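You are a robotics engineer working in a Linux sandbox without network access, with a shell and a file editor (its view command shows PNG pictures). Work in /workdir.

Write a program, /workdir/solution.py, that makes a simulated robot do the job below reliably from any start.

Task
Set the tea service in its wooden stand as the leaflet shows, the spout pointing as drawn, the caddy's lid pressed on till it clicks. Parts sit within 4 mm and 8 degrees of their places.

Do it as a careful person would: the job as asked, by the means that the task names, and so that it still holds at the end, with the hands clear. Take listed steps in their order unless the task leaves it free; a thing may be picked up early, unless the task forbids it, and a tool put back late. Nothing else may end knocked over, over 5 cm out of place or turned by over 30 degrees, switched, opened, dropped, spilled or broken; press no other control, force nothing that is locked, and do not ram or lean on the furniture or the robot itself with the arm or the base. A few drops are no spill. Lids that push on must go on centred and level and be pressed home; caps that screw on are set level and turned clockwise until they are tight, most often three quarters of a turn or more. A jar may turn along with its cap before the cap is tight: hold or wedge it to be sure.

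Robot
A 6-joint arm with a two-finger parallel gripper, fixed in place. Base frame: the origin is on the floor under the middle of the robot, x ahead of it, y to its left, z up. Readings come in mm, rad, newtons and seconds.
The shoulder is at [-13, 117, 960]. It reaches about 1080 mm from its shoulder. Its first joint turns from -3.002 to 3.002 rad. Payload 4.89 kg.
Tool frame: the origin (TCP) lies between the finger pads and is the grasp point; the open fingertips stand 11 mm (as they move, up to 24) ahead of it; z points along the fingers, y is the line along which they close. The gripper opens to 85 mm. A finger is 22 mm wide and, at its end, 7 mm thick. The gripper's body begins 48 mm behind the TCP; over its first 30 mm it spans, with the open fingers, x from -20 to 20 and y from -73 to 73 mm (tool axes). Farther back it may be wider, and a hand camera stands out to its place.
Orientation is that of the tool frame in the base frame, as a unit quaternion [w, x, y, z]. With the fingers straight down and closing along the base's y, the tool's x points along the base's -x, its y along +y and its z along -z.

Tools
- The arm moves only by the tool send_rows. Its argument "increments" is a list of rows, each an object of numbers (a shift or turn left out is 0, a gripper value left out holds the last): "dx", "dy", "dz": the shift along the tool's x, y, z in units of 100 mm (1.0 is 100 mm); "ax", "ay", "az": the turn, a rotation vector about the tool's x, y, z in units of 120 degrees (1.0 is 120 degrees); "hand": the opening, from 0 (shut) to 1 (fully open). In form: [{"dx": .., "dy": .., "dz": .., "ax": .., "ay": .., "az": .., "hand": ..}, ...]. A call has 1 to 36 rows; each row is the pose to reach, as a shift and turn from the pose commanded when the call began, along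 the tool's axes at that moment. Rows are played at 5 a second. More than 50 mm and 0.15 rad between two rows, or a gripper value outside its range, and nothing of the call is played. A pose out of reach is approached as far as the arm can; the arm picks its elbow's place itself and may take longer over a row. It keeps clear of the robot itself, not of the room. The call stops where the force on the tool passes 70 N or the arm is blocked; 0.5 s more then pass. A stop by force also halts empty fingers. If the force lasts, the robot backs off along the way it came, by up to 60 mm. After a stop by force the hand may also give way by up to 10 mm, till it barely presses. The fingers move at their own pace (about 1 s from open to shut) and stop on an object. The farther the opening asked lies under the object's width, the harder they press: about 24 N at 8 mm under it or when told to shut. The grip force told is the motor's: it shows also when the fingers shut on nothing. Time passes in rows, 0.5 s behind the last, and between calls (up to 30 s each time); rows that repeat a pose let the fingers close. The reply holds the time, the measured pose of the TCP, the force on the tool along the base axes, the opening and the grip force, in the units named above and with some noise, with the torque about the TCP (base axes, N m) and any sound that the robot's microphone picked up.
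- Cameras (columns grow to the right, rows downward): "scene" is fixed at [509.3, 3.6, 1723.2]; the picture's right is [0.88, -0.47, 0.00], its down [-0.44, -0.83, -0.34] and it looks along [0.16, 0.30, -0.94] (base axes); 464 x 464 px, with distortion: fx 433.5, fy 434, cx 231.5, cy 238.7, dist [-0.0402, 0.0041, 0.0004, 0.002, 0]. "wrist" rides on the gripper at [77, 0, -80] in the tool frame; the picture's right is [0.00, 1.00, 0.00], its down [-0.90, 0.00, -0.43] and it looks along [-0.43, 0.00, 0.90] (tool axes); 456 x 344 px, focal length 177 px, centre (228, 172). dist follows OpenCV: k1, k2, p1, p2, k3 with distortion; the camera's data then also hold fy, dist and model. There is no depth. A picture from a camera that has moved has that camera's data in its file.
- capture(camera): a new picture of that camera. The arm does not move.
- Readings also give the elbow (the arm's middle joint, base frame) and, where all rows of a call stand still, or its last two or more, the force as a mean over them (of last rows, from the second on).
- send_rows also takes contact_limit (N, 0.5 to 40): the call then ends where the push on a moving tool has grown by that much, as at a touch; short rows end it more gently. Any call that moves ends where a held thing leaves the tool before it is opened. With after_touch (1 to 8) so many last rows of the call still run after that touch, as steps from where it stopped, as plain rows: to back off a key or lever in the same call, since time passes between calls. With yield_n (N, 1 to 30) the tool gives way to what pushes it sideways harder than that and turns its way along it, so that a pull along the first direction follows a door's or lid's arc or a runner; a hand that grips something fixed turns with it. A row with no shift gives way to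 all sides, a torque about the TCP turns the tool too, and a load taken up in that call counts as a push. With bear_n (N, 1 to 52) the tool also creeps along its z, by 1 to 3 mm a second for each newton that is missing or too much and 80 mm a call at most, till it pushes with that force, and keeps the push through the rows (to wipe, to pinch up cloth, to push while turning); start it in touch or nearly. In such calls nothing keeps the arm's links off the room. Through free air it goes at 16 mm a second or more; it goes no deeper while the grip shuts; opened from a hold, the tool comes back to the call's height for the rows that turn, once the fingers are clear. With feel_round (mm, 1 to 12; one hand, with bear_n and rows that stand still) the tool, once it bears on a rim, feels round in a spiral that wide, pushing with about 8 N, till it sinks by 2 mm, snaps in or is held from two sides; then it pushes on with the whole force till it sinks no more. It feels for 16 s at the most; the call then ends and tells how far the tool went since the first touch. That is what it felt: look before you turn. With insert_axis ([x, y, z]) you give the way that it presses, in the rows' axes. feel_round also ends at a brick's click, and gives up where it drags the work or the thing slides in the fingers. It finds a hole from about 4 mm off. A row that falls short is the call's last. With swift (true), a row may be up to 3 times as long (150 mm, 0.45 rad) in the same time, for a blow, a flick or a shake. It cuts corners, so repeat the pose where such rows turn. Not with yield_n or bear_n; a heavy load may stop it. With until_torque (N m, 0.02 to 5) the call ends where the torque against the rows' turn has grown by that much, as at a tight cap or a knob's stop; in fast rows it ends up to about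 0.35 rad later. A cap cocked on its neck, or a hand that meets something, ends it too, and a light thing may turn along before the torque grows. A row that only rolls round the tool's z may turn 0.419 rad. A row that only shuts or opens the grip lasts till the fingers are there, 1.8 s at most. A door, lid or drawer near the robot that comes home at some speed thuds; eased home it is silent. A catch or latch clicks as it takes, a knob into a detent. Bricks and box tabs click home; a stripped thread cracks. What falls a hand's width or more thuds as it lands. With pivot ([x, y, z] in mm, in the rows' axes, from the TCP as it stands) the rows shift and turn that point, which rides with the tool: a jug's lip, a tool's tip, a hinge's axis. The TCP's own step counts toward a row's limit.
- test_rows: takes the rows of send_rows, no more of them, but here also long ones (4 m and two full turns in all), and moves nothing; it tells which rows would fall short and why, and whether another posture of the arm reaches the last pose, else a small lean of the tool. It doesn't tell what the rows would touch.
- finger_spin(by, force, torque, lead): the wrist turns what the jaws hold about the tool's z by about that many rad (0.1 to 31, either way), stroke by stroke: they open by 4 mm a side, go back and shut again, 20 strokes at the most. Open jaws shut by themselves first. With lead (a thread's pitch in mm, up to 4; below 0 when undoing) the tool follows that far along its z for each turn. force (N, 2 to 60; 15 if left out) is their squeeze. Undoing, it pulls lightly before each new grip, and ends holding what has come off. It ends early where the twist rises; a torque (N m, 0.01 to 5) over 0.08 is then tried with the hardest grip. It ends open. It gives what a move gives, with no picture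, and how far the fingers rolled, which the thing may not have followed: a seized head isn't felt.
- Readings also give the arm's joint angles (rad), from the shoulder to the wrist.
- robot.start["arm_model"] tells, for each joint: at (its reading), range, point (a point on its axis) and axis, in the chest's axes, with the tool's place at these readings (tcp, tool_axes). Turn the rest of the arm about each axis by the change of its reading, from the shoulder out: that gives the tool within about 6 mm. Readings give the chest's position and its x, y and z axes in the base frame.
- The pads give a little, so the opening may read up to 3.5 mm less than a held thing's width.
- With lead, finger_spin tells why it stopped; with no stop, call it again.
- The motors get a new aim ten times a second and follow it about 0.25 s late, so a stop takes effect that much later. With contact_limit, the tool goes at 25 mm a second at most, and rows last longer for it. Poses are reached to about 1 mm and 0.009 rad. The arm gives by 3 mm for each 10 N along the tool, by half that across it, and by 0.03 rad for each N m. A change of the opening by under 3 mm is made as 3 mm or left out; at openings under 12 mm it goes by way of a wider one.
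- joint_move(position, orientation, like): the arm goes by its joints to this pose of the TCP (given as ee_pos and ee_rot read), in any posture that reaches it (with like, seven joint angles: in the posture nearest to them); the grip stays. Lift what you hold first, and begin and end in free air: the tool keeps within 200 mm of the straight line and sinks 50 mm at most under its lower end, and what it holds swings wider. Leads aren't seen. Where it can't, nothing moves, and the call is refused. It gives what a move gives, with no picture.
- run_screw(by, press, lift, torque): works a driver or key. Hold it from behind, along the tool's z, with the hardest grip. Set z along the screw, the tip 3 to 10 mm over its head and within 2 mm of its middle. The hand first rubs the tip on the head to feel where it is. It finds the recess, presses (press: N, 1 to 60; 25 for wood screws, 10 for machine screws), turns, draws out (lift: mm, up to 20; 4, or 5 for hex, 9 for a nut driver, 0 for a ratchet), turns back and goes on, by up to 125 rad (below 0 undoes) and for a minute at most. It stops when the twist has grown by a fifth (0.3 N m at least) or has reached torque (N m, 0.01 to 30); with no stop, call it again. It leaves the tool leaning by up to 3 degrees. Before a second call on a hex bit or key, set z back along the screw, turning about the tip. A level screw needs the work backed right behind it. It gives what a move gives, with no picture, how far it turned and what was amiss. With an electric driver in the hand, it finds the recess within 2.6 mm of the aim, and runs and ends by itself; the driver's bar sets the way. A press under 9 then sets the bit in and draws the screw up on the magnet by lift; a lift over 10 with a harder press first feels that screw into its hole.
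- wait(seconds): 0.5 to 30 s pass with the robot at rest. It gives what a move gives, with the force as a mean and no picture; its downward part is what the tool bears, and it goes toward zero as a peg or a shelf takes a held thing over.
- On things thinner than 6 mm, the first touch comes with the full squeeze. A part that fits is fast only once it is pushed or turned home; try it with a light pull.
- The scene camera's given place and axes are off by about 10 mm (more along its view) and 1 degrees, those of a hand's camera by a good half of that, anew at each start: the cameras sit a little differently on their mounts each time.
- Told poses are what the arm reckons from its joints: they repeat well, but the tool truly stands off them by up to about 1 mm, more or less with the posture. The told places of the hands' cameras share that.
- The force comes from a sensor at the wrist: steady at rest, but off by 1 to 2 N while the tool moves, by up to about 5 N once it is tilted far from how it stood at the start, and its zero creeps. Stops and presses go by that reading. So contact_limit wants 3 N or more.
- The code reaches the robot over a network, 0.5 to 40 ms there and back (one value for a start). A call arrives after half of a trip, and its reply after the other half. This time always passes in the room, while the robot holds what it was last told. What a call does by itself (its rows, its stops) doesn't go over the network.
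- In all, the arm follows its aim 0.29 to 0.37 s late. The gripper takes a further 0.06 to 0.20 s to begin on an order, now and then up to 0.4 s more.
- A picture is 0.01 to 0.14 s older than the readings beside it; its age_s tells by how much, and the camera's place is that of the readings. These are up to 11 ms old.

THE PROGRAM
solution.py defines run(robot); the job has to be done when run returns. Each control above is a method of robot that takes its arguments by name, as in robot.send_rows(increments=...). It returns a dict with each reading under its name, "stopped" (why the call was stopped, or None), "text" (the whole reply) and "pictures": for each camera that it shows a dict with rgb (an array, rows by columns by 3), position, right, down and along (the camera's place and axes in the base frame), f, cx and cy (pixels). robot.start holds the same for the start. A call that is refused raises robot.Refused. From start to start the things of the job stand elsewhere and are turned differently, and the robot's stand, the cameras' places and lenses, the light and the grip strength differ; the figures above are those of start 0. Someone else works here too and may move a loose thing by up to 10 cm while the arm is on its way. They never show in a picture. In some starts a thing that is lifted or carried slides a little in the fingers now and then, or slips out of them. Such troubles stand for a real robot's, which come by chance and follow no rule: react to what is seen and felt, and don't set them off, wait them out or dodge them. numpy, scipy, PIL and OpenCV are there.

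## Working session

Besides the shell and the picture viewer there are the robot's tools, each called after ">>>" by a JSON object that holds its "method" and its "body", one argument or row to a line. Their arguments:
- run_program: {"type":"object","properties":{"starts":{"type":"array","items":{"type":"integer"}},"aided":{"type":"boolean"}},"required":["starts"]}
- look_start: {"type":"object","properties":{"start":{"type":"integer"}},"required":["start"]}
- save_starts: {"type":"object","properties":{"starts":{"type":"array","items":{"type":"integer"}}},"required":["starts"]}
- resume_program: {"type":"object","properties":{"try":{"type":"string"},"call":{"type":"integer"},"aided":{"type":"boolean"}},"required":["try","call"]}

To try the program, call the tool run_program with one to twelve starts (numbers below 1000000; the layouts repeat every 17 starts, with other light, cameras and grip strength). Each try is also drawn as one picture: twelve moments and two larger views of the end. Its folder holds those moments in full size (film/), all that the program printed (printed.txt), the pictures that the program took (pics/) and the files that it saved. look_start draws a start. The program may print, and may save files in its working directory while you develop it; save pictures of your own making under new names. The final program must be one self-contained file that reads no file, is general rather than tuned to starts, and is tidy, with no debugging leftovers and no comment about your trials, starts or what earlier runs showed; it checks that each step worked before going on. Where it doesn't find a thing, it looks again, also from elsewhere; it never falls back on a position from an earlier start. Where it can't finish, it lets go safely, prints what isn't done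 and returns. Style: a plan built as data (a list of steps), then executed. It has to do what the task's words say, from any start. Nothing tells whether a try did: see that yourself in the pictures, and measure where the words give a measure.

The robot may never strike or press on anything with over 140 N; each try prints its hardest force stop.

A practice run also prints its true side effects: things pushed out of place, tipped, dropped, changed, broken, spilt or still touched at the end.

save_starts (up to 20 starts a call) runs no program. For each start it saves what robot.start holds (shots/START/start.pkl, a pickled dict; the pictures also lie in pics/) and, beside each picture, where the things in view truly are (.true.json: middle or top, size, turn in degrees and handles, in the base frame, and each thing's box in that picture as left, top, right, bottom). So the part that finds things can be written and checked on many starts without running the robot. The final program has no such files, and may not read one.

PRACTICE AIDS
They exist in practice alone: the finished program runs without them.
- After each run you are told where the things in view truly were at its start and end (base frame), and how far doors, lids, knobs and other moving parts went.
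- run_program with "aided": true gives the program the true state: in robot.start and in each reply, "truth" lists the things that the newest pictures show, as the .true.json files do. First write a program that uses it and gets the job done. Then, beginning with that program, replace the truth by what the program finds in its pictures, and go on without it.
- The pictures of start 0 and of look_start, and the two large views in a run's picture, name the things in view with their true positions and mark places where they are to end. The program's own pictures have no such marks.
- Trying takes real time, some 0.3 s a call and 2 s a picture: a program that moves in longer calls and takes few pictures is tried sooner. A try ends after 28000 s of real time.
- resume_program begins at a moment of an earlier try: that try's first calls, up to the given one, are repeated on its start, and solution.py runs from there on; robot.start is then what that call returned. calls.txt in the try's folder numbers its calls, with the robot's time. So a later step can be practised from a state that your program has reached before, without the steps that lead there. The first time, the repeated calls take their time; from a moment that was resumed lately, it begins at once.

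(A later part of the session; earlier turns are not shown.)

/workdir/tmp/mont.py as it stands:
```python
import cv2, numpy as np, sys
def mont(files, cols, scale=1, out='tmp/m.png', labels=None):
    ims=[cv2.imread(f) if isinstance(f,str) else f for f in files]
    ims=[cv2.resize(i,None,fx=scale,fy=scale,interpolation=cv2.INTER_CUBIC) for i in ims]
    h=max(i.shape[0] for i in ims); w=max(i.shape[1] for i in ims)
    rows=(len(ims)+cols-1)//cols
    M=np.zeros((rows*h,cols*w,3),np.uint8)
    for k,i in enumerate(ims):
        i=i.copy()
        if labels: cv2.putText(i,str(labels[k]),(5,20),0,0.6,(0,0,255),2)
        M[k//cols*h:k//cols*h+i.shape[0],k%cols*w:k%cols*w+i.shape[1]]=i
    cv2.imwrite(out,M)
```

View /workdir/tmp/m0.png

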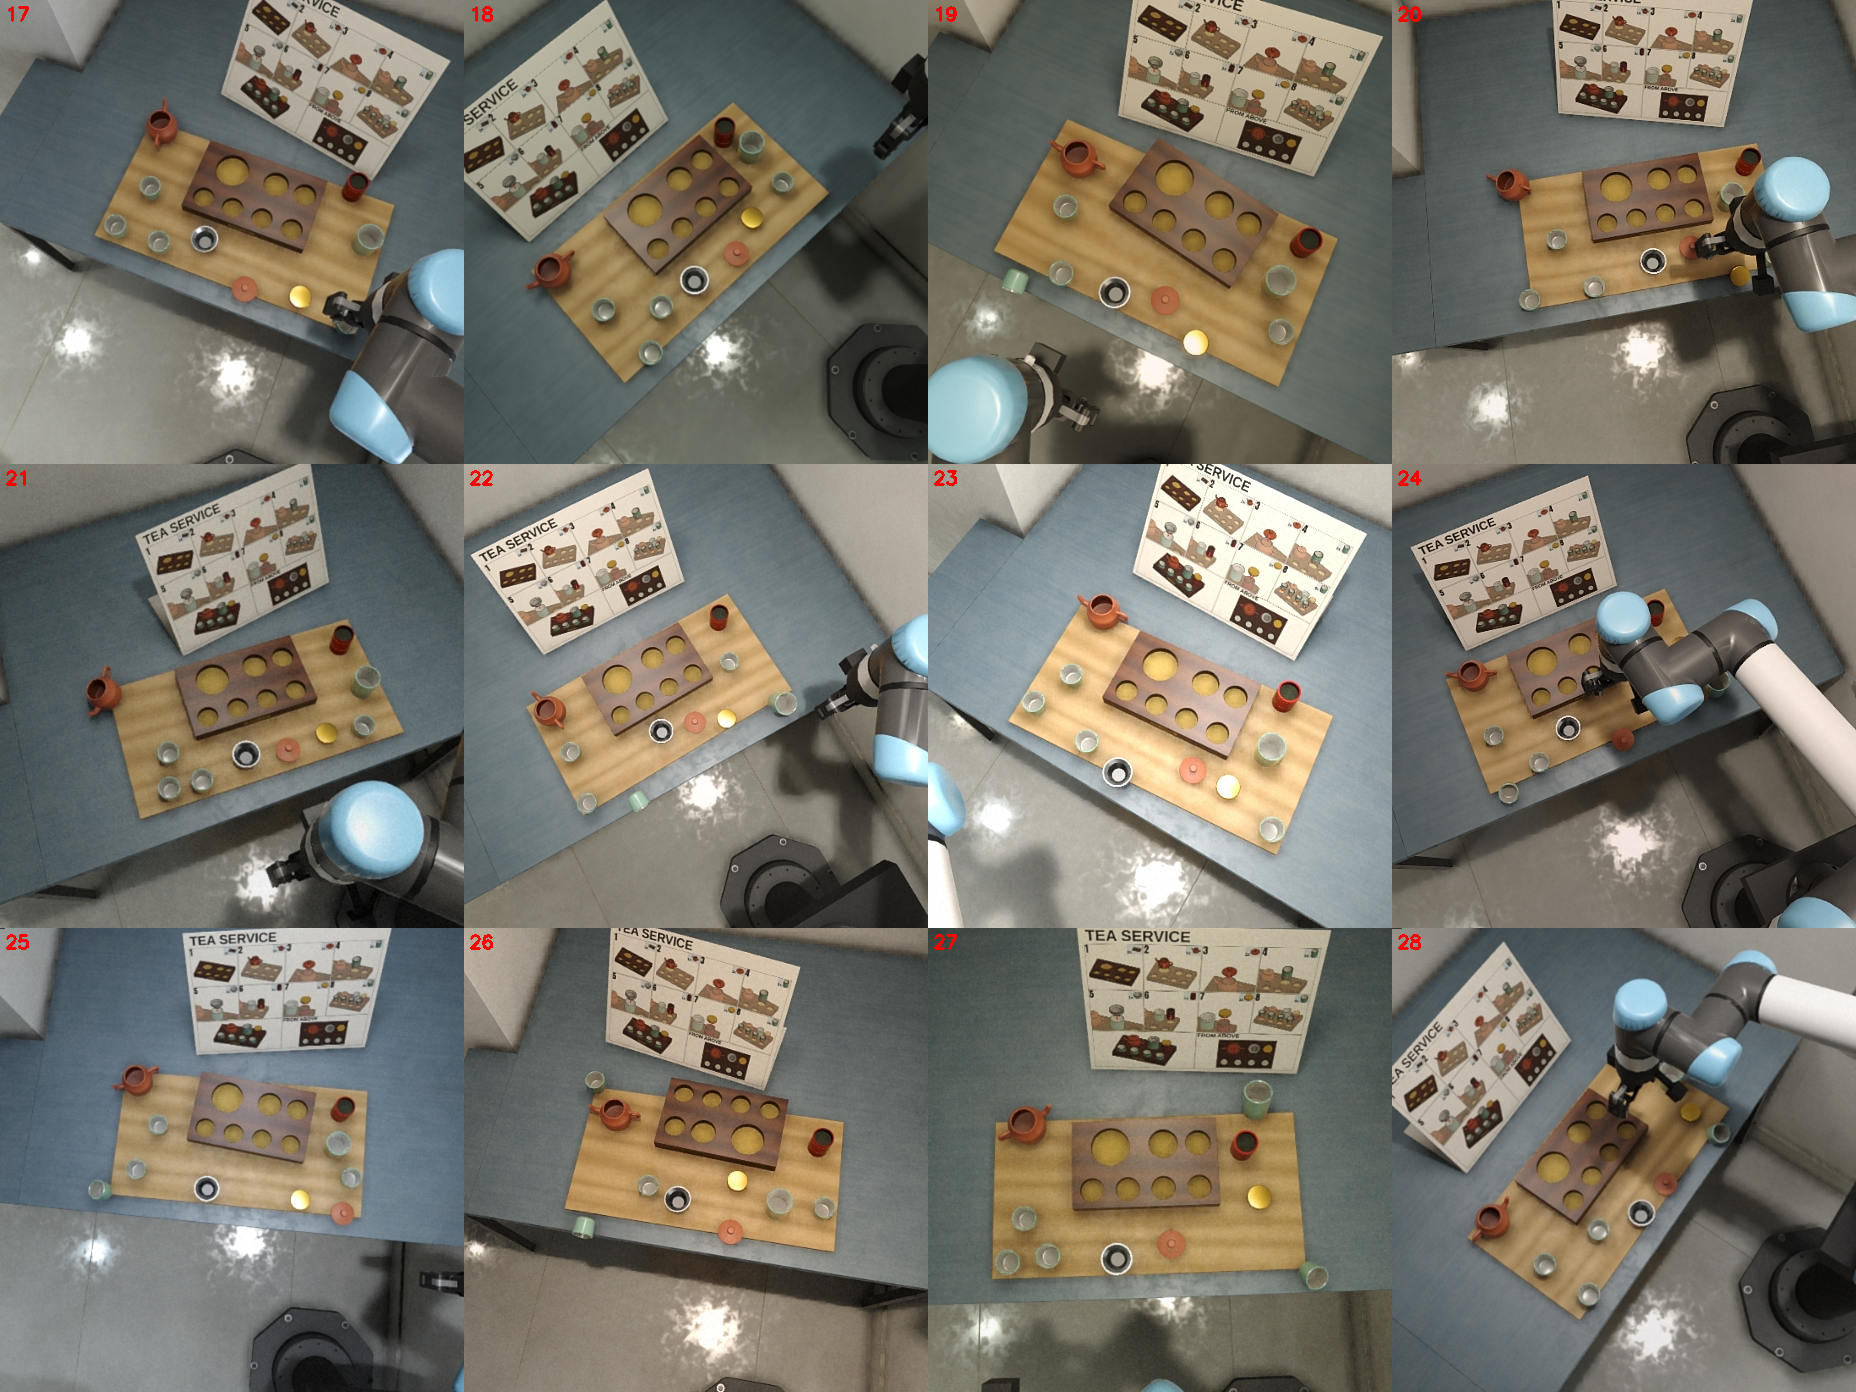

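View /workdir/tmp/m1.png

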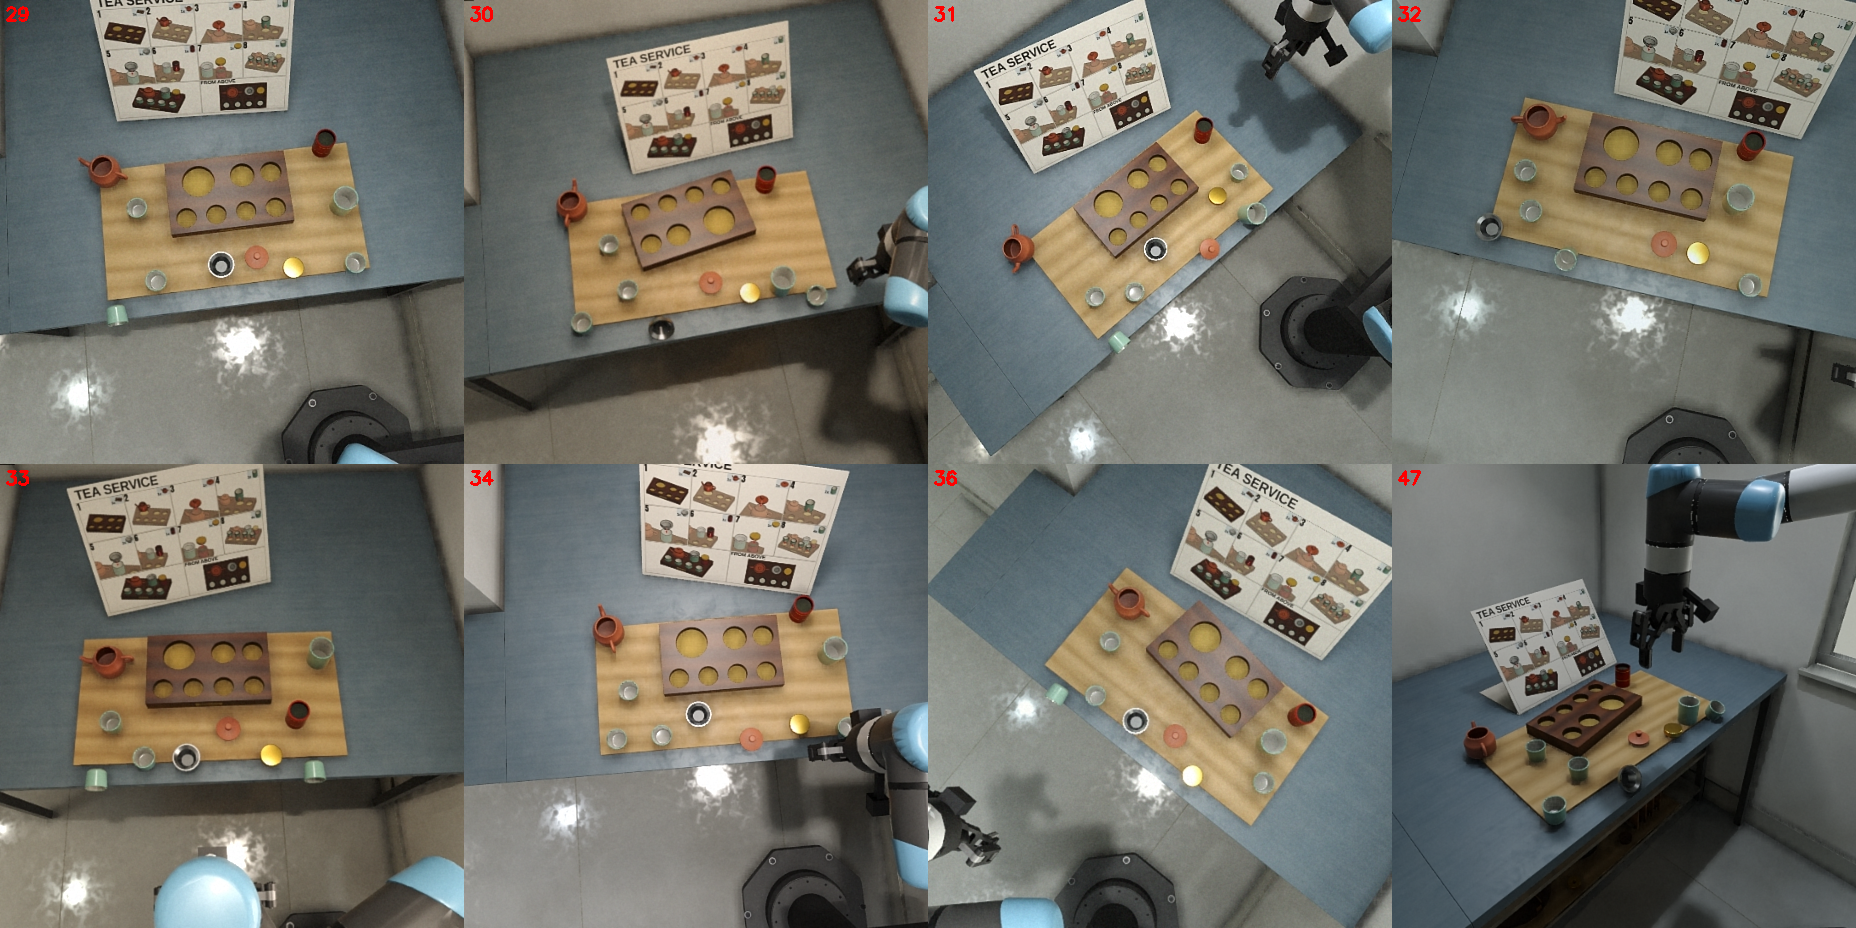

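```bash
cd /workdir
cat > tmp/base.py <<'E'
import numpy as np, pickle, time
from scipy.spatial.transform import Rotation as Rot
def q2R(q): return Rot.from_quat([q[1],q[2],q[3],q[0]]).as_matrix()
def down(yaw=0,lean=0,lean_dir=0):
    R=Rot.from_euler('z',yaw,degrees=True).as_matrix()@np.diag([-1.,1,-1])
    a=np.radians(lean_dir); ax=np.array([np.sin(a),-np.cos(a),0])
    return Rot.from_rotvec(ax*np.radians(lean)).as_matrix()@R
class Arm:
    def __init__(s,robot):
        s.r=robot; s.last=robot.start; s.hand=1.0; s.log=[]
    @property
    def p(s): return np.array(s.last['ee_pos'],float)
    @property
    def R(s): return q2R(s.last['ee_rot'])
    def rows(s,p,R,step=40,turn=0.13,hold=1):
        d=s.R.T@(np.array(p,float)-s.p); w=Rot.from_matrix(s.R.T@R).as_rotvec()
        n=int(max(1,np.ceil(np.linalg.norm(d)/step),np.ceil(np.linalg.norm(w)/turn)))
        fr=list(np.arange(1,n+1)/n)+[1]*hold
        return [dict(zip(['dx','dy','dz','ax','ay','az','hand'],map(float,[*(d*f/100),*(w*f/np.radians(120)),s.hand]))) for f in fr]
    def go(s,p,R=None,step=40,hold=1,**k):
        R=s.R if R is None else R
        s.last=s.r.send_rows(increments=s.rows(p,R,step,hold=hold),**k)
        print('go',np.round(p,1),'->',s.last['ee_pos'],'rot err',round(Rot.from_matrix(s.R.T@R).magnitude(),4),s.last['stopped'],s.last['contact_force'],s.last['t'],list(s.last.get('pictures',{})))
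        return s.last
    def grip(s,h):
        s.hand=h
        s.last=s.r.send_rows(increments=[{'hand':h}]*3); print('grip',h,s.last['finger_gap'],s.last['grip_force'],s.last['ee_pos'],s.last['contact_force'])
    def snap(s,cam='wrist',tag=''):
        r=s.r.capture(camera=cam); r=dict(r); r['tag']=tag
        s.log.append(r); return r
    def save(s): pickle.dump(s.log,open('log.pkl','wb'))
E
cat tmp/base.py > solution.py; cat >> solution.py <<'E'
def run(robot):
    A=Arm(robot)
    T=robot.start['truth']; print(T)
    t0=time.time()
    r=A.go([650,280,1000],down(0)); print(r['text'],list(r.keys())); print(time.time()-t0)
    r=A.snap(); print(r['text'],list(r.keys())); print(time.time()-t0)
    for p,y in [([740,280,930],0),([740,280,930],60),([760,300,930],120),([800,280,930],175),([740,280,930],60),([740,280,930],-60),([740,280,930],-120),([740,280,870],0),([800,350,850],0),([800,200,850],0)]:
        A.go(p,down(y)); A.snap(tag='stand')
    for name,(x,y) in dict(lid=(629,226),strainer=(548,349),clid=(633,150),cup=(568,433),pitcher=(733,115),caddy=(851,135)).items():
        A.go([x,y,900],down(0)); A.snap(tag=name)
        A.go([x,y,835],down(0)); A.snap(tag=name)
        A.go([x-50,y,835],down(0)); A.snap(tag=name)
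        A.go([x-50,y,880],down(0))
    A.go([780,500,900],down(30,25,35)); A.snap(tag='pot')
    A.go([810,550,850],down(30,25,35)); A.snap(tag='pot')
    A.go([770,565,840],down(0,25,20)); A.snap(tag='pot')
    A.go([600,300,1000],down(0))
    for h in [0.8,0.6,0.4,0.2,0]:
        A.grip(h); A.snap(tag='fingers')
    A.snap('scene')
    A.save()
E
```

```text
(no output)
```

>>> {"method": "run_program", "body": {
  "starts": [6],
  "aided": true
}}

```text
start 6: the program ran to its end; ended at 84 s after 82 calls; force stops 0; side effects: none; picture: runs/004_start6/film.png
truly, at the start (base frame, mm): wooden tea stand middle [757.0, 324.0, 760.0], turned -86.0 degrees; clay teapot middle [835.0, 565.0, 771.0], turned -84.0 degrees; tea pitcher middle [733.0, 115.0, 775.0], turned 106.0 degrees; tea caddy middle [851.0, 135.0, 775.0], turned -171.0 degrees; small tea cup middle [673.0, 539.0, 763.0], turned -86.0 degrees; small tea cup middle [583.0, 572.0, 763.0], turned -124.0 degrees; small tea cup middle [568.0, 433.0, 763.0], turned 5.0 degrees; small tea cup middle [599.0, 44.0, 763.0], turned -9.0 degrees; teapot lid middle [629.0, 226.0, 758.0], turned -97.0 degrees; tea strainer middle [548.0, 349.0, 758.0], turned 110.0 degrees; caddy lid middle [633.0, 150.0, 753.0], turned -174.0 degrees
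truly, at the end (base frame, mm): wooden tea stand middle [757.0, 324.0, 760.0], turned -86.0 degrees; clay teapot middle [835.0, 565.0, 771.0], turned -84.0 degrees; tea pitcher middle [733.0, 115.0, 775.0], turned 106.0 degrees; tea caddy middle [851.0, 135.0, 775.0], turned -171.0 degrees; small tea cup middle [673.0, 539.0, 763.0], turned -86.0 degrees; small tea cup middle [583.0, 572.0, 763.0], turned -124.0 degrees; small tea cup middle [568.0, 433.0, 763.0], turned 5.0 degrees; small tea cup middle [599.0, 44.0, 763.0], turned -9.0 degrees; teapot lid middle [629.0, 226.0, 758.0], turned -97.0 degrees; tea strainer middle [548.0, 349.0, 758.0], turned 110.0 degrees; caddy lid middle [633.0, 150.0, 753.0], turned -174.0 degrees; tea things board middle [702.0, 320.0, 739.0], turned -86.0 degrees
t err 0.002 None [0.8, -0.8, 0.6] 35.8 []
go [579 226 880] -> [579.1, 226.1, 880.0] rot err 0.0 None [0.0, -0.4, -1.0] 37.1 []
go [548 349 900] -> [548.7, 349.6, 900.0] rot err 0.0063 None [0.9, -0.4, 0.0] 38.8 []
go [548 349 835] -> [548.3, 348.5, 834.7] rot err 0.004 None [0.3, -0.4, 0.6] 40.0 []
go [498 349 835] -> [497.6, 348.8, 835.1] rot err 0.004 None [1.1, -0.3, 0.4] 41.3 []
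go [498 349 880] -> [498.0, 349.2, 880.1] rot err 0.0028 None [0.5, -1.2, 0.0] 42.6 []
go [633 150 900] -> [632.7, 150.0, 900.0] rot err 0.006 None [0.1, -0.4, -0.1] 44.9 []
go [633 150 835] -> [633.2, 150.1, 835.4] rot err 0.008 None [0.1, -0.7, 0.1] 46.1 []
go [583 150 835] -> [582.7, 150.5, 835.4] rot err 0.006 None [0.7, -0.6, 0.1] 47.4 []
go [583 150 880] -> [583.5, 149.6, 880.1] rot err 0.0045 None [-0.4, -0.7, 0.2] 48.7 []
go [568 433 900] -> [567.8, 433.3, 899.4] rot err 0.0035 None [0.2, -1.4, 0.2] 51.2 []
go [568 433 835] -> [568.6, 432.9, 834.8] rot err 0.0092 None [0.2, -0.5, 0.3] 52.5 []
go [518 433 835] -> [517.9, 432.9, 835.2] rot err 0.0028 None [0.2, -1.1, 0.0] 53.8 []
go [518 433 880] -> [517.4, 432.3, 880.1] rot err 0.0082 None [0.3, -1.1, 0.1] 55.0 []
go [733 115 900] -> [732.6, 114.3, 898.9] rot err 0.0049 None [0.1, -0.4, 0.1] 57.9 []
go [733 115 835] -> [732.5, 114.4, 834.9] rot err 0.0049 None [0.7, -1.0, 0.8] 59.2 []
go [683 115 835] -> [683.0, 115.7, 834.8] rot err 0.0075 None [0.8, -0.8, 0.3] 60.5 []
go [683 115 880] -> [683.3, 115.1, 879.6] rot err 0.0045 None [0.5, -0.7, -0.2] 61.7 []
go [851 135 900] -> [850.7, 135.8, 900.4] rot err 0.0085 None [0.9, -0.1, 0.1] 63.6 []
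go [851 135 835] -> [851.3, 134.4, 834.4] rot err 0.0063 None [-0.5, -0.6, 0.9] 64.9 []
go [801 135 835] -> [800.9, 135.4, 834.8] rot err 0.0063 None [0.4, 0.0, 0.3] 66.2 []
go [801 135 880] -> [801.6, 134.7, 880.0] rot err 0.0066 None [0.1, -0.1, 0.4] 67.4 []
go [780 500 900] -> [778.5, 500.2, 899.1] rot err 0.0022 None [0.6, -0.6, 0.0] 70.3 []
go [810 550 850] -> [809.4, 549.4, 850.5] rot err 0.0086 None [1.0, -0.6, 0.7] 71.6 []
go [770 565 840] -> [770.2, 565.6, 840.8] rot err 0.0024 None [1.0, -0.2, 0.5] 73.3 []
go [ 600  300 1000] -> [600.3, 299.4, 999.9] rot err 0.0028 None [0.1, -0.1, -0.6] 76.0 []
grip 0.8 68.3 0.0 [601.0, 299.1, 999.9] [0.1, 0.2, -0.5]
grip 0.6 51.3 0.1 [601.0, 299.1, 999.9] [0.3, 0.1, -0.2]
grip 0.4 34.3 0.1 [601.0, 299.1, 999.9] [0.3, 0.2, -0.5]
grip 0.2 17.3 0.1 [601.0, 299.1, 999.9] [0.3, 0.3, -0.6]
grip 0 0.0 28.9 [601.0, 299.1, 999.9] [0.4, 0.0, -0.5]
```

```bash
cd /workdir; ls runs/004_start6 runs/004_start6/pics | head -30; head -c 4500 runs/004_start6/printed.txt | tail -c 2700; head -5 runs/004_start6/calls.txt
```

```text
runs/004_start6:
calls.txt
film
film.png
log.pkl
pics
printed.txt
solution.py

runs/004_start6/pics:
000_scene.json
000_scene.png
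000_wrist.json
000_wrist.png
002_wrist.json
002_wrist.png
004_wrist.json
004_wrist.png
007_wrist.json
007_wrist.png
009_wrist.json
009_wrist.png
012_wrist.json
012_wrist.png
014_wrist.json
014_wrist.png
017_wrist.json
017_wrist.png
019_wrist.json
019_wrist.png
rip_force: 0.0
joint angles: [0.237, 0.394, 0.0, 1.463, 1.857, 1.571, 0.237]
elbow: [217.0, 44.8, 1352.0]
joints allow a turn about the tool's z of: [2.793, -3.142]
chest position: [0.1, 0.0, 960.2]
chest axes: [[1.0, 0.0001, 0.0], [-0.0001, 1.0, 0.0], [0.0, 0.0, 1.0]] ['stopped', 'text', 't', 'ee_pos', 'ee_rot', 'contact_force', 'ft_torque', 'finger_gap', 'grip_force', 'joint angles', 'elbow', "joints allow a turn about the tool's z of", 'chest position', 'chest axes', 'truth', 'pictures']
1.4739842414855957
taken ['stopped', 'text', 'taken', 'truth', 'pictures', 'tag']
1.7524056434631348
go [740 280 930] -> [740.3, 279.5, 930.9] rot err 0.002 None [0.2, 0.2, -0.3] 4.8 []
go [740 280 930] -> [739.9, 280.3, 930.0] rot err 0.002 None [0.9, -0.5, 0.4] 7.4 []
go [760 300 930] -> [760.4, 299.5, 930.2] rot err 0.0048 None [0.2, -0.9, 0.3] 10.1 []
go [800 280 930] -> [800.2, 280.7, 930.1] rot err 0.0031 None [0.1, -0.3, -0.2] 12.6 []
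go [740 280 930] -> [739.2, 279.7, 929.9] rot err 0.0062 None [0.4, -0.7, -0.2] 16.7 []
go [740 280 930] -> [740.5, 280.0, 929.9] rot err 0.004 None [0.2, -0.7, 0.2] 21.0 []
go [740 280 930] -> [740.5, 280.0, 929.8] rot err 0.0066 None [0.3, -0.5, 0.0] 23.6 []
go [740 280 870] -> [739.8, 279.7, 869.7] rot err 0.0049 None [0.7, -0.5, 0.6] 27.9 []
go [800 350 850] -> [800.2, 350.3, 850.4] rot err 0.0045 None [-0.4, -0.8, 0.3] 29.5 []
go [800 200 850] -> [799.5, 199.2, 850.0] rot err 0.0 None [-0.1, 0.3, 0.8] 31.4 []
go [629 226 900] -> [628.7, 226.8, 898.9] rot err 0.006 None [-0.1, -1.2, 0.9] 33.2 []
go [629 226 835] -> [628.8, 226.1, 835.3] rot err 0.0 None [0.0, -0.5, 0.8] 34.5 []
go [579 226 835] -> [579.1, 225.6, 835.4] rot err 0.002 None [0.8, -0.8, 0.6] 35.8 []
go [579 226 880] -> [579.1, 226.1, 880.0] rot err 0.0 None [0.0, -0.4, -1.0] 37.1 []
go [548 349 900] -> [548.7, 349.6, 900.0] rot err 0.0063 None [0.9, -0.4, 0.0] 38.8 []
go [548 349 835] -> [548.3, 348.5, 834.7] rot err 0.004 None [0.3, -0.4, 0.6] 40.0 []
go [498 349 835] -> [497.6, 348.8, 835.1] rot err 0.004 None [1.1, -0.3, 0.4] 41.3 []
go [498 349 880] -> [498.0, 349.2, 880.1] rot err 0.0028 None [0.5, -1.2, 0.0] 42.6 []
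go [633 150 900] -> [632.7, 150.0, 900.0] rot err 0.006 None [0.1, -0.4, -0.1] 44.9 []
go [633 150 835] -> [633.2, 150.1, 835.4] rot err 0.008 None [0.1, -0.7, 0.1] 46.1 []
go [583 150 835] -> [582.7, 150.5, 835.4] rot err 0.006 None [0.7, -0.6, 0.1] 47.4 []
go [583 150 880] -> [583.5, 149.6, 880.1] rot err 0.0045 None [-0.4, -0.7, 0.2] 48.7 []
go [568 433 900] -> [567.8, 433.3, 899.4] rot err 0.0035 None [0.2, -1.4, 0.2] 51.2 []
go [568 433 835] -> [568.6, 432.9, 834.8] rot err 0.0092 None [0.2, -0.5, 0.3] 52.5 []
go [518 433 835] -> [517.9, 41 3.3 s send_rows
2 3.3 s capture
3 4.8 s send_rows
4 4.8 s capture
5 7.4 s send_rows
```

View /workdir/runs/004_start6/film.png

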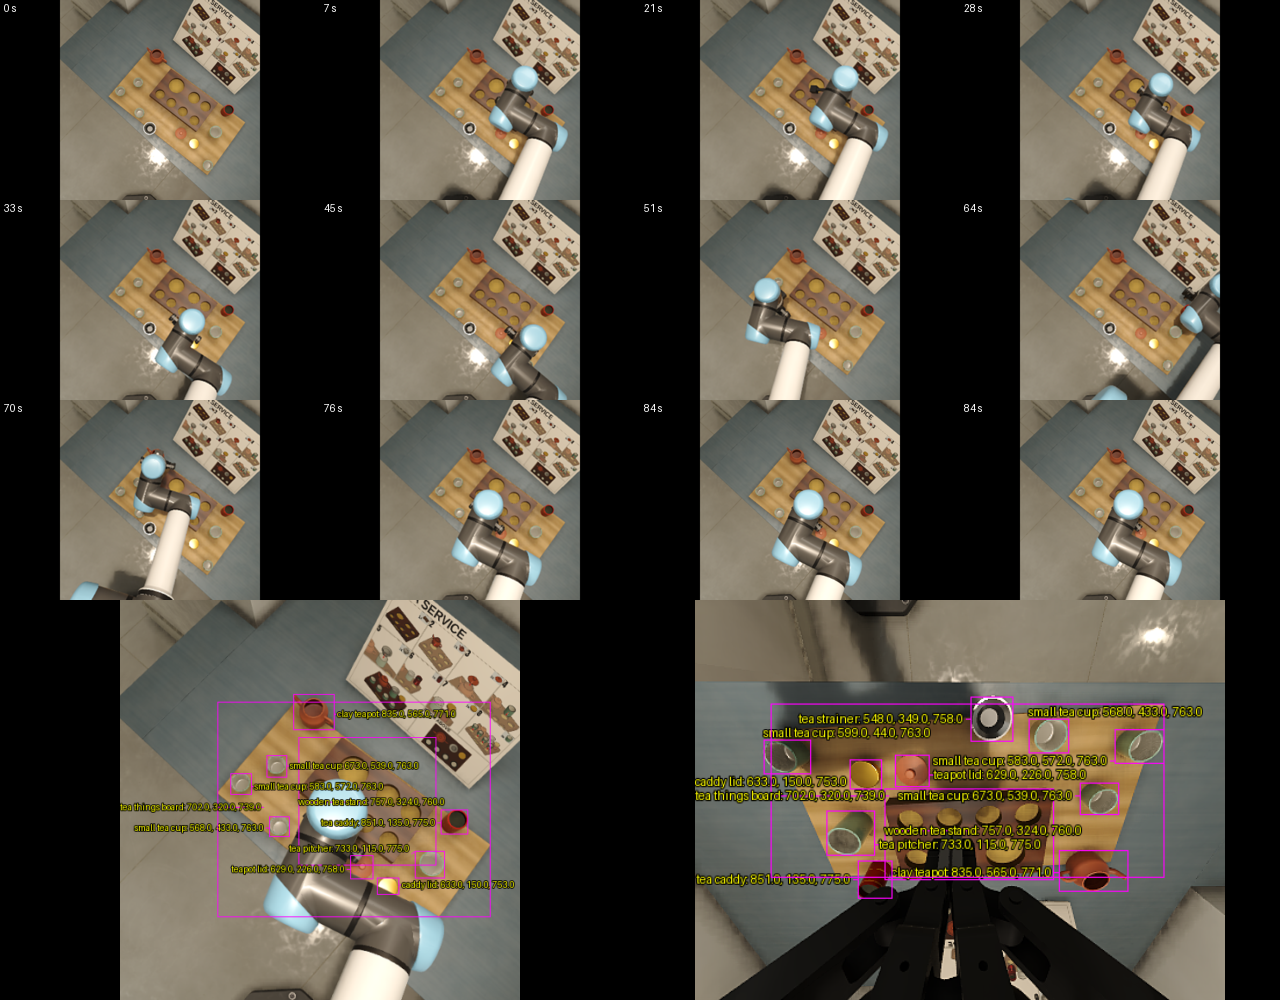

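```bash
cd /workdir; python3 -c "
import sys,pickle; sys.path.insert(0,'tmp')
from mont import *
L=pickle.load(open('runs/004_start6/log.pkl','rb'))
ims=[l['pictures']['wrist']['rgb'][...,::-1] for l in L[:-1]]
print([ (i,l['tag']) for i,l in enumerate(L)])
print({k:v for k,v in L[0]['pictures']['wrist'].items() if k!='rgb'})
mont([ims[i] for i in [0,1,2,3,4,6,7,8,9]],3,1,'tmp/m0.png',[0,1,2,3,4,6,7,8,9])
S=[12,13,15,16,18,19,21,22,24,25,27,28]
mont([ims[i][40:280,130:330] for i in S]+[ims[i][40:280,130:330] for i in (29,30,31)],5,1.8,'tmp/m1.png',S+[29,30,31])
"
```

```text
[(0, ''), (1, 'stand'), (2, 'stand'), (3, 'stand'), (4, 'stand'), (5, 'stand'), (6, 'stand'), (7, 'stand'), (8, 'stand'), (9, 'stand'), (10, 'stand'), (11, 'lid'), (12, 'lid'), (13, 'lid'), (14, 'strainer'), (15, 'strainer'), (16, 'strainer'), (17, 'clid'), (18, 'clid'), (19, 'clid'), (20, 'cup'), (21, 'cup'), (22, 'cup'), (23, 'pitcher'), (24, 'pitcher'), (25, 'pitcher'), (26, 'caddy'), (27, 'caddy'), (28, 'caddy'), (29, 'pot'), (30, 'pot'), (31, 'pot'), (32, 'fingers'), (33, 'fingers'), (34, 'fingers'), (35, 'fingers'), (36, 'fingers'), (37, '')]
{'position': array([ 572.9,  280.6, 1079.6]), 'right': array([ 0.001 ,  1.    , -0.0014]), 'down': array([ 9.029e-01, -3.000e-04,  4.299e-01]), 'along': array([ 0.4299, -0.0017, -0.9029]), 'f': 177.3, 'cx': 228.0, 'cy': 172.0, 'age_s': 0.048}
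```

View /workdir/tmp/m0.png

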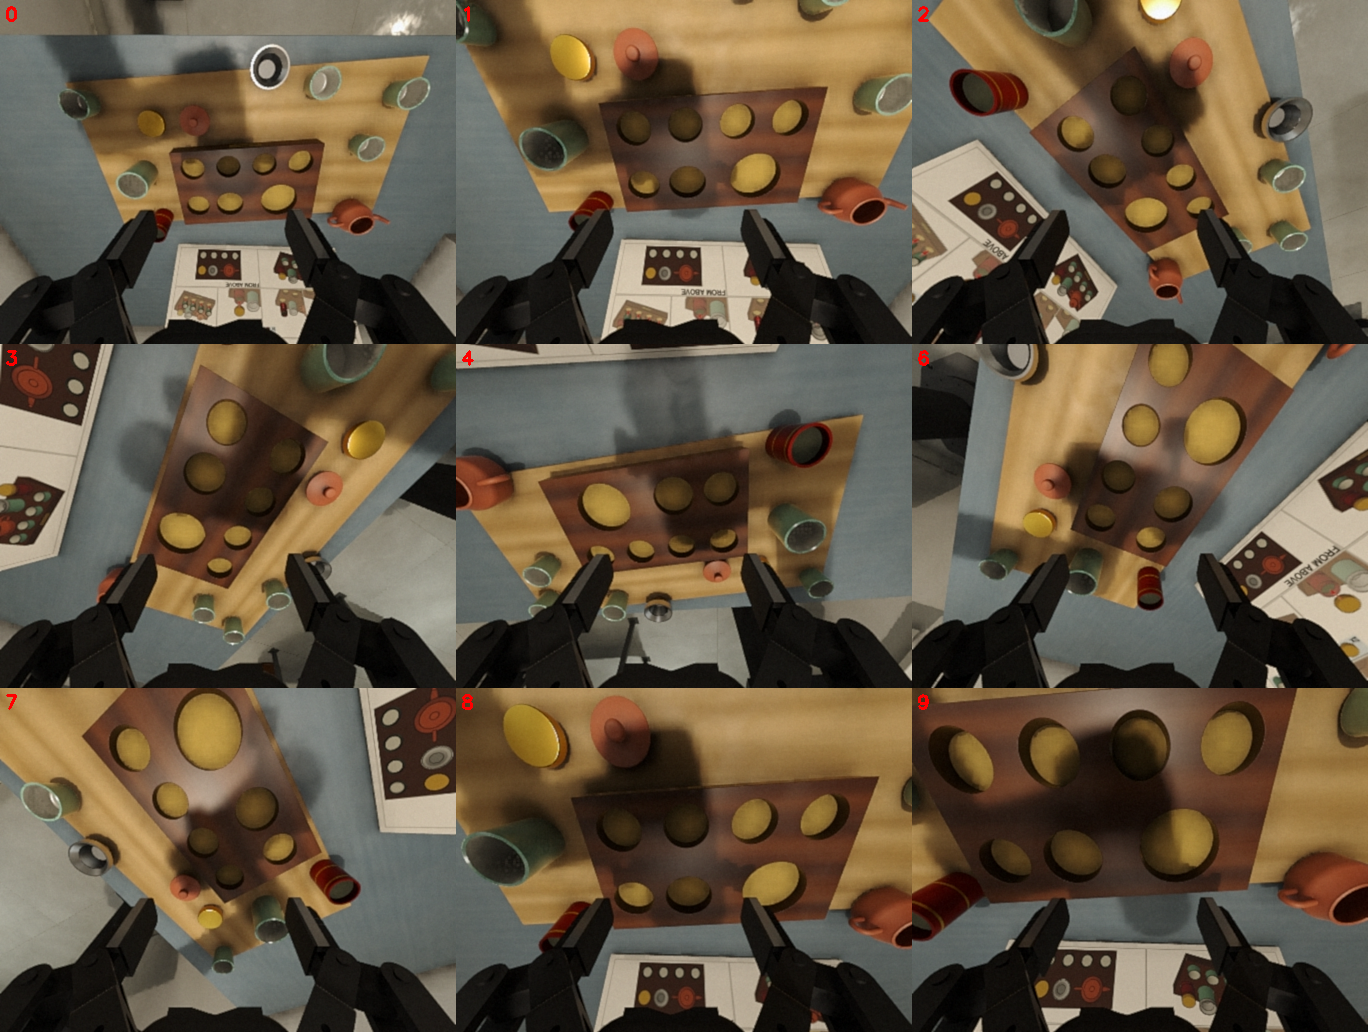

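View /workdir/tmp/m1.png

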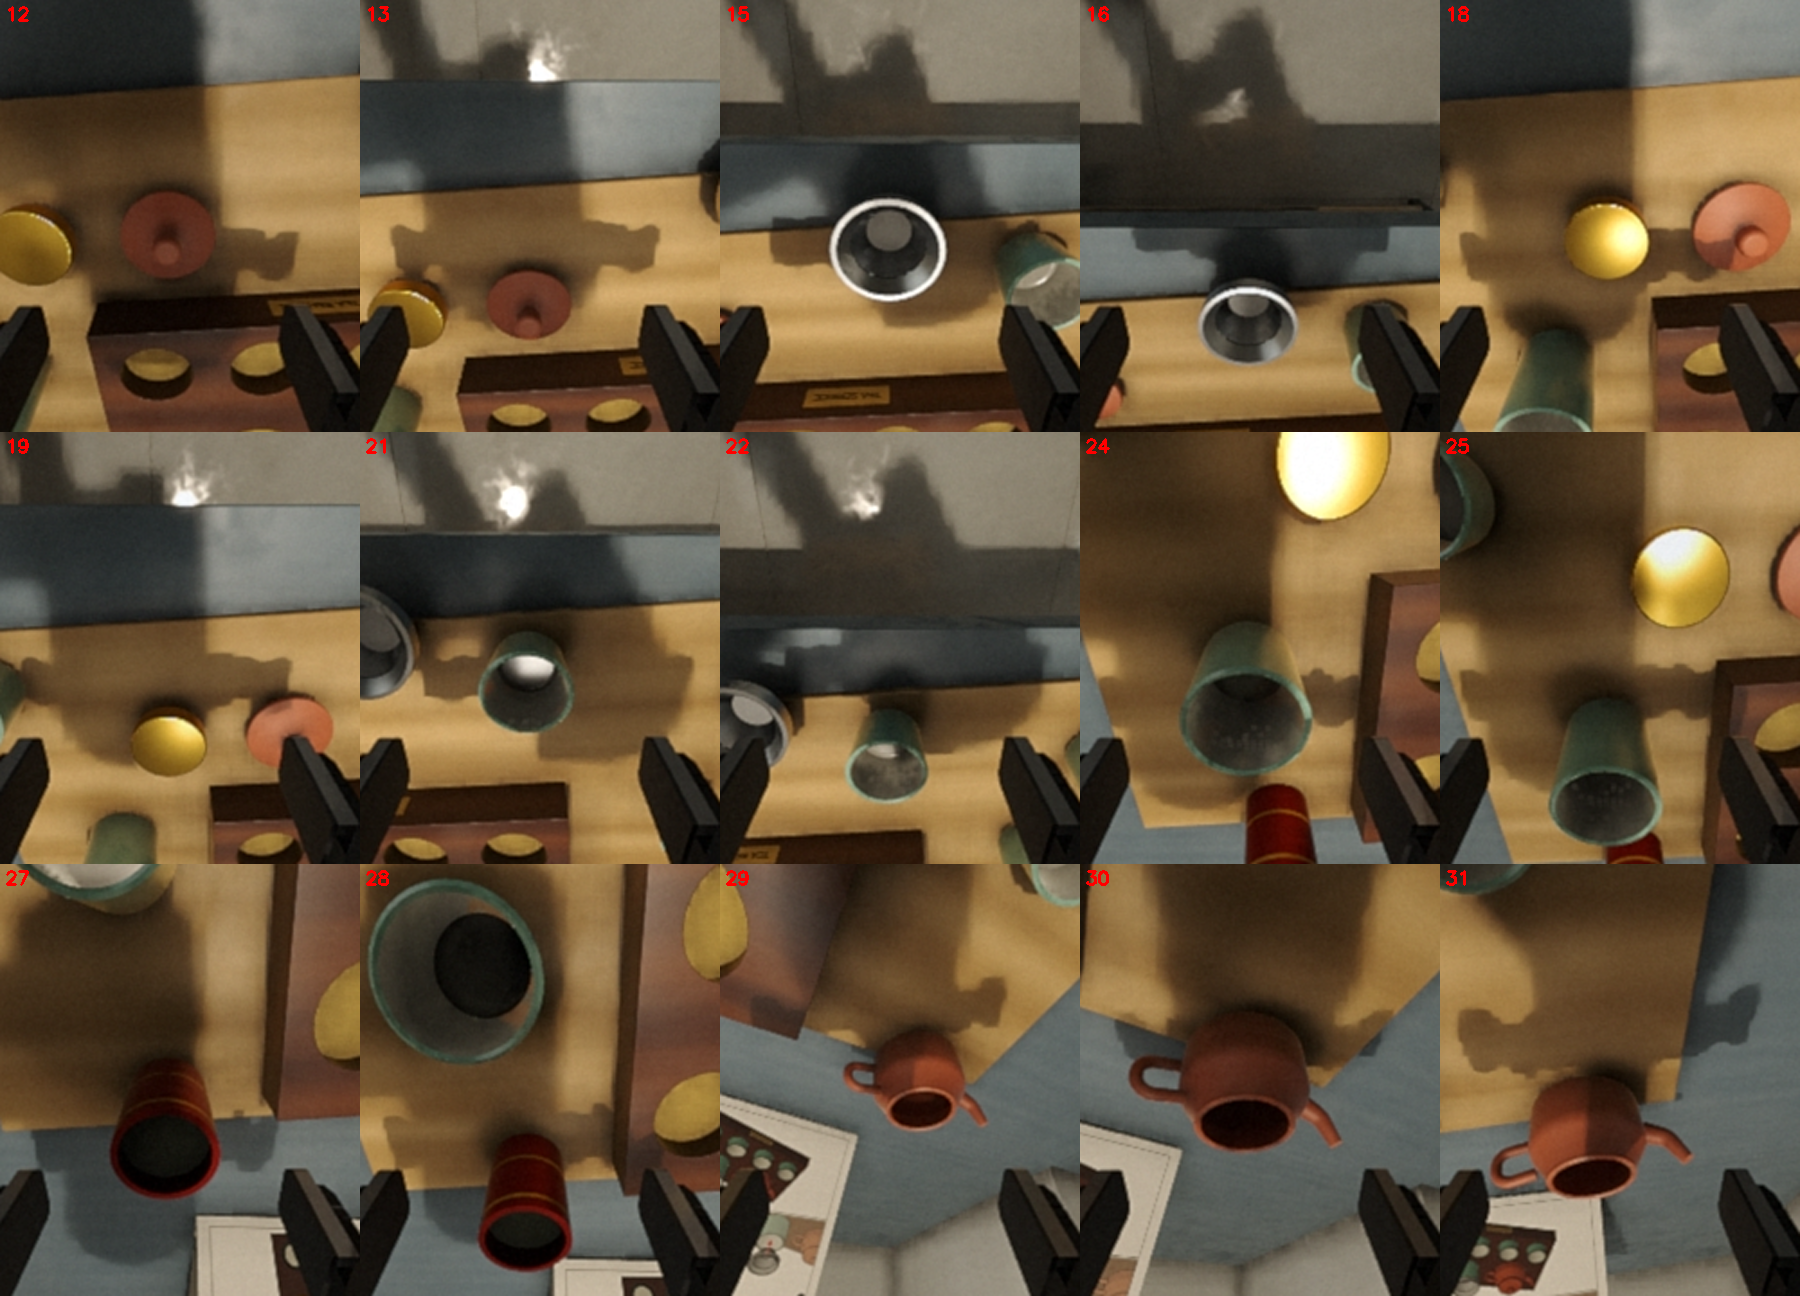

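```bash
cd /workdir; cat tmp/base.py > solution.py; cat >> solution.py <<'E'
def run(robot):
    A=Arm(robot)
    A.go([650,280,1000],down(0)); A.snap(tag='over')
    for p,y,l,ld in [([740,280,930],0,25,0),([740,280,930],70,25,90),([740,280,930],70,25,-90),([740,300,930],-70,25,90),([740,300,930],-70,25,-90),([700,300,930],0,20,180)]:
        A.go(p,down(y,l,ld)); A.snap(tag='stand')
    A.go([650,280,930],down(0,45,0))
    for name,(x,y,z) in dict(lid=(629,226,785),strainer=(548,349,780),clid=(633,150,785),cup=(568,433,790),pitcher=(733,115,815),caddy=(851,135,850)).items():
        A.go([x,y,900],down(0,45,0)); A.snap(tag=name)
        A.go([x,y,z],down(0,45,0)); A.snap(tag=name)
        if name in('strainer','cup','lid'):
            A.go([x-20,y,z-8],down(0,55,0)); A.snap(tag=name)
        A.go([x,y,900],down(0,45,0))
    A.go([835,565,900],down(5,45,5)); A.snap(tag='pot')
    A.go([835,565,840],down(5,45,5)); A.snap(tag='pot')
    A.go([840,565,810],down(5,40,5)); A.snap(tag='pot')
    A.go([835,565,900],down(5,45,5))
    A.go([880,600,880],down(35,40,35)); A.snap(tag='pot')
    A.go([600,300,1100],down(0,45,0))
    A.go([600,260,1400],down(0,90,0)); A.snap('scene',tag='g')
    for h in (0.55,0,1):
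        A.grip(h); A.snap('scene',tag='g')
    R=down(0,90,0)
    A.go([600,260,1400],R@Rot.from_euler('z',90,degrees=True).as_matrix()); A.snap('scene',tag='g')
    A.go([600,260,1400],R@Rot.from_euler('z',170,degrees=True).as_matrix()); A.snap('scene',tag='g')
    A.save()
E
sed -i "s/r=dict(r); r\['tag'\]=tag/r=dict(r); r['tag']=tag; r['state']={k:v for k,v in s.last.items() if k not in ('pictures','text')}/" solution.py tmp/base.py
sed -i "s/^        print('go'/        if s.last['stopped'] or np.linalg.norm(s.p-p)>3: print('go'/" solution.py tmp/base.py
```

```text
(no output)
```

>>> {"method": "run_program", "body": {
  "starts": [6],
  "aided": true
}}

```text
start 6: the program ran to its end; ended at 84 s after 73 calls; force stops 0; side effects: none; picture: runs/005_start6/film.png
truly, at the start (base frame, mm): wooden tea stand middle [757.0, 324.0, 760.0], turned -86.0 degrees; clay teapot middle [835.0, 565.0, 771.0], turned -84.0 degrees; tea pitcher middle [733.0, 115.0, 775.0], turned 106.0 degrees; tea caddy middle [851.0, 135.0, 775.0], turned -171.0 degrees; small tea cup middle [673.0, 539.0, 763.0], turned -86.0 degrees; small tea cup middle [583.0, 572.0, 763.0], turned -124.0 degrees; small tea cup middle [568.0, 433.0, 763.0], turned 5.0 degrees; small tea cup middle [599.0, 44.0, 763.0], turned -9.0 degrees; teapot lid middle [629.0, 226.0, 758.0], turned -97.0 degrees; tea strainer middle [548.0, 349.0, 758.0], turned 110.0 degrees; caddy lid middle [633.0, 150.0, 753.0], turned -174.0 degrees
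truly, at the end (base frame, mm): wooden tea stand middle [757.0, 324.0, 760.0], turned -86.0 degrees; clay teapot middle [835.0, 565.0, 771.0], turned -84.0 degrees; tea pitcher middle [733.0, 115.0, 775.0], turned 106.0 degrees; tea caddy middle [851.0, 135.0, 775.0], turned -171.0 degrees; small tea cup middle [673.0, 539.0, 763.0], turned -86.0 degrees; small tea cup middle [583.0, 572.0, 763.0], turned -124.0 degrees; small tea cup middle [568.0, 433.0, 763.0], turned 5.0 degrees; small tea cup middle [599.0, 44.0, 763.0], turned -9.0 degrees; teapot lid middle [629.0, 226.0, 758.0], turned -97.0 degrees; caddy lid middle [633.0, 150.0, 753.0], turned -174.0 degrees
truly, parts that move: brown carton back bottom flap turns from 90 (shut) to 0 (open) degrees: 0 at the start, 0 to 0 on the way, 0 at the end; brown carton right bottom flap turns from 90 (shut) to 0 (open) degrees: -0 at the start, -0 to -0 on the way, -0 at the end; brown carton front bottom flap turns from 90 (shut) to 0 (open) degrees: 0 at the start, 0 to 0 on the way, 0 at the end; brown carton left bottom flap turns from 90 (shut) to 0 (open) degrees: 0 at the start, 0 to 0 on the way, 0 at the end
grip 0.55 47.2 0.0 [599.7, 260.3, 1400.1] [3.0, 0.9, 0.2]
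grip 0 0.0 31.3 [599.7, 260.3, 1400.1] [3.2, 1.0, 0.3]
grip 1 85.3 0.0 [599.7, 260.3, 1400.1] [2.8, 1.0, 0.4]
```

```bash
cd /workdir; python3 -c "
import sys,pickle; sys.path.insert(0,'tmp')
from mont import *
L=pickle.load(open('runs/005_start6/log.pkl','rb'))
ims=[list(l['pictures'].values())[0]['rgb'][...,::-1] for l in L]
print([ (i,l['tag']) for i,l in enumerate(L)])
S=[8,9,11,12,14,16,17,19,21,23,24,25]
mont([ims[i][::-1,::-1][80:230,140:316] for i in S],4,2.5,'tmp/m1.png',S)
mont([ims[i] for i in [26,27,30,31]],2,1.5,'tmp/m0.png')
"
```

```text
[(0, 'over'), (1, 'stand'), (2, 'stand'), (3, 'stand'), (4, 'stand'), (5, 'stand'), (6, 'stand'), (7, 'lid'), (8, 'lid'), (9, 'lid'), (10, 'strainer'), (11, 'strainer'), (12, 'strainer'), (13, 'clid'), (14, 'clid'), (15, 'cup'), (16, 'cup'), (17, 'cup'), (18, 'pitcher'), (19, 'pitcher'), (20, 'caddy'), (21, 'caddy'), (22, 'pot'), (23, 'pot'), (24, 'pot'), (25, 'pot'), (26, 'g'), (27, 'g'), (28, 'g'), (29, 'g'), (30, 'g'), (31, 'g')]
```

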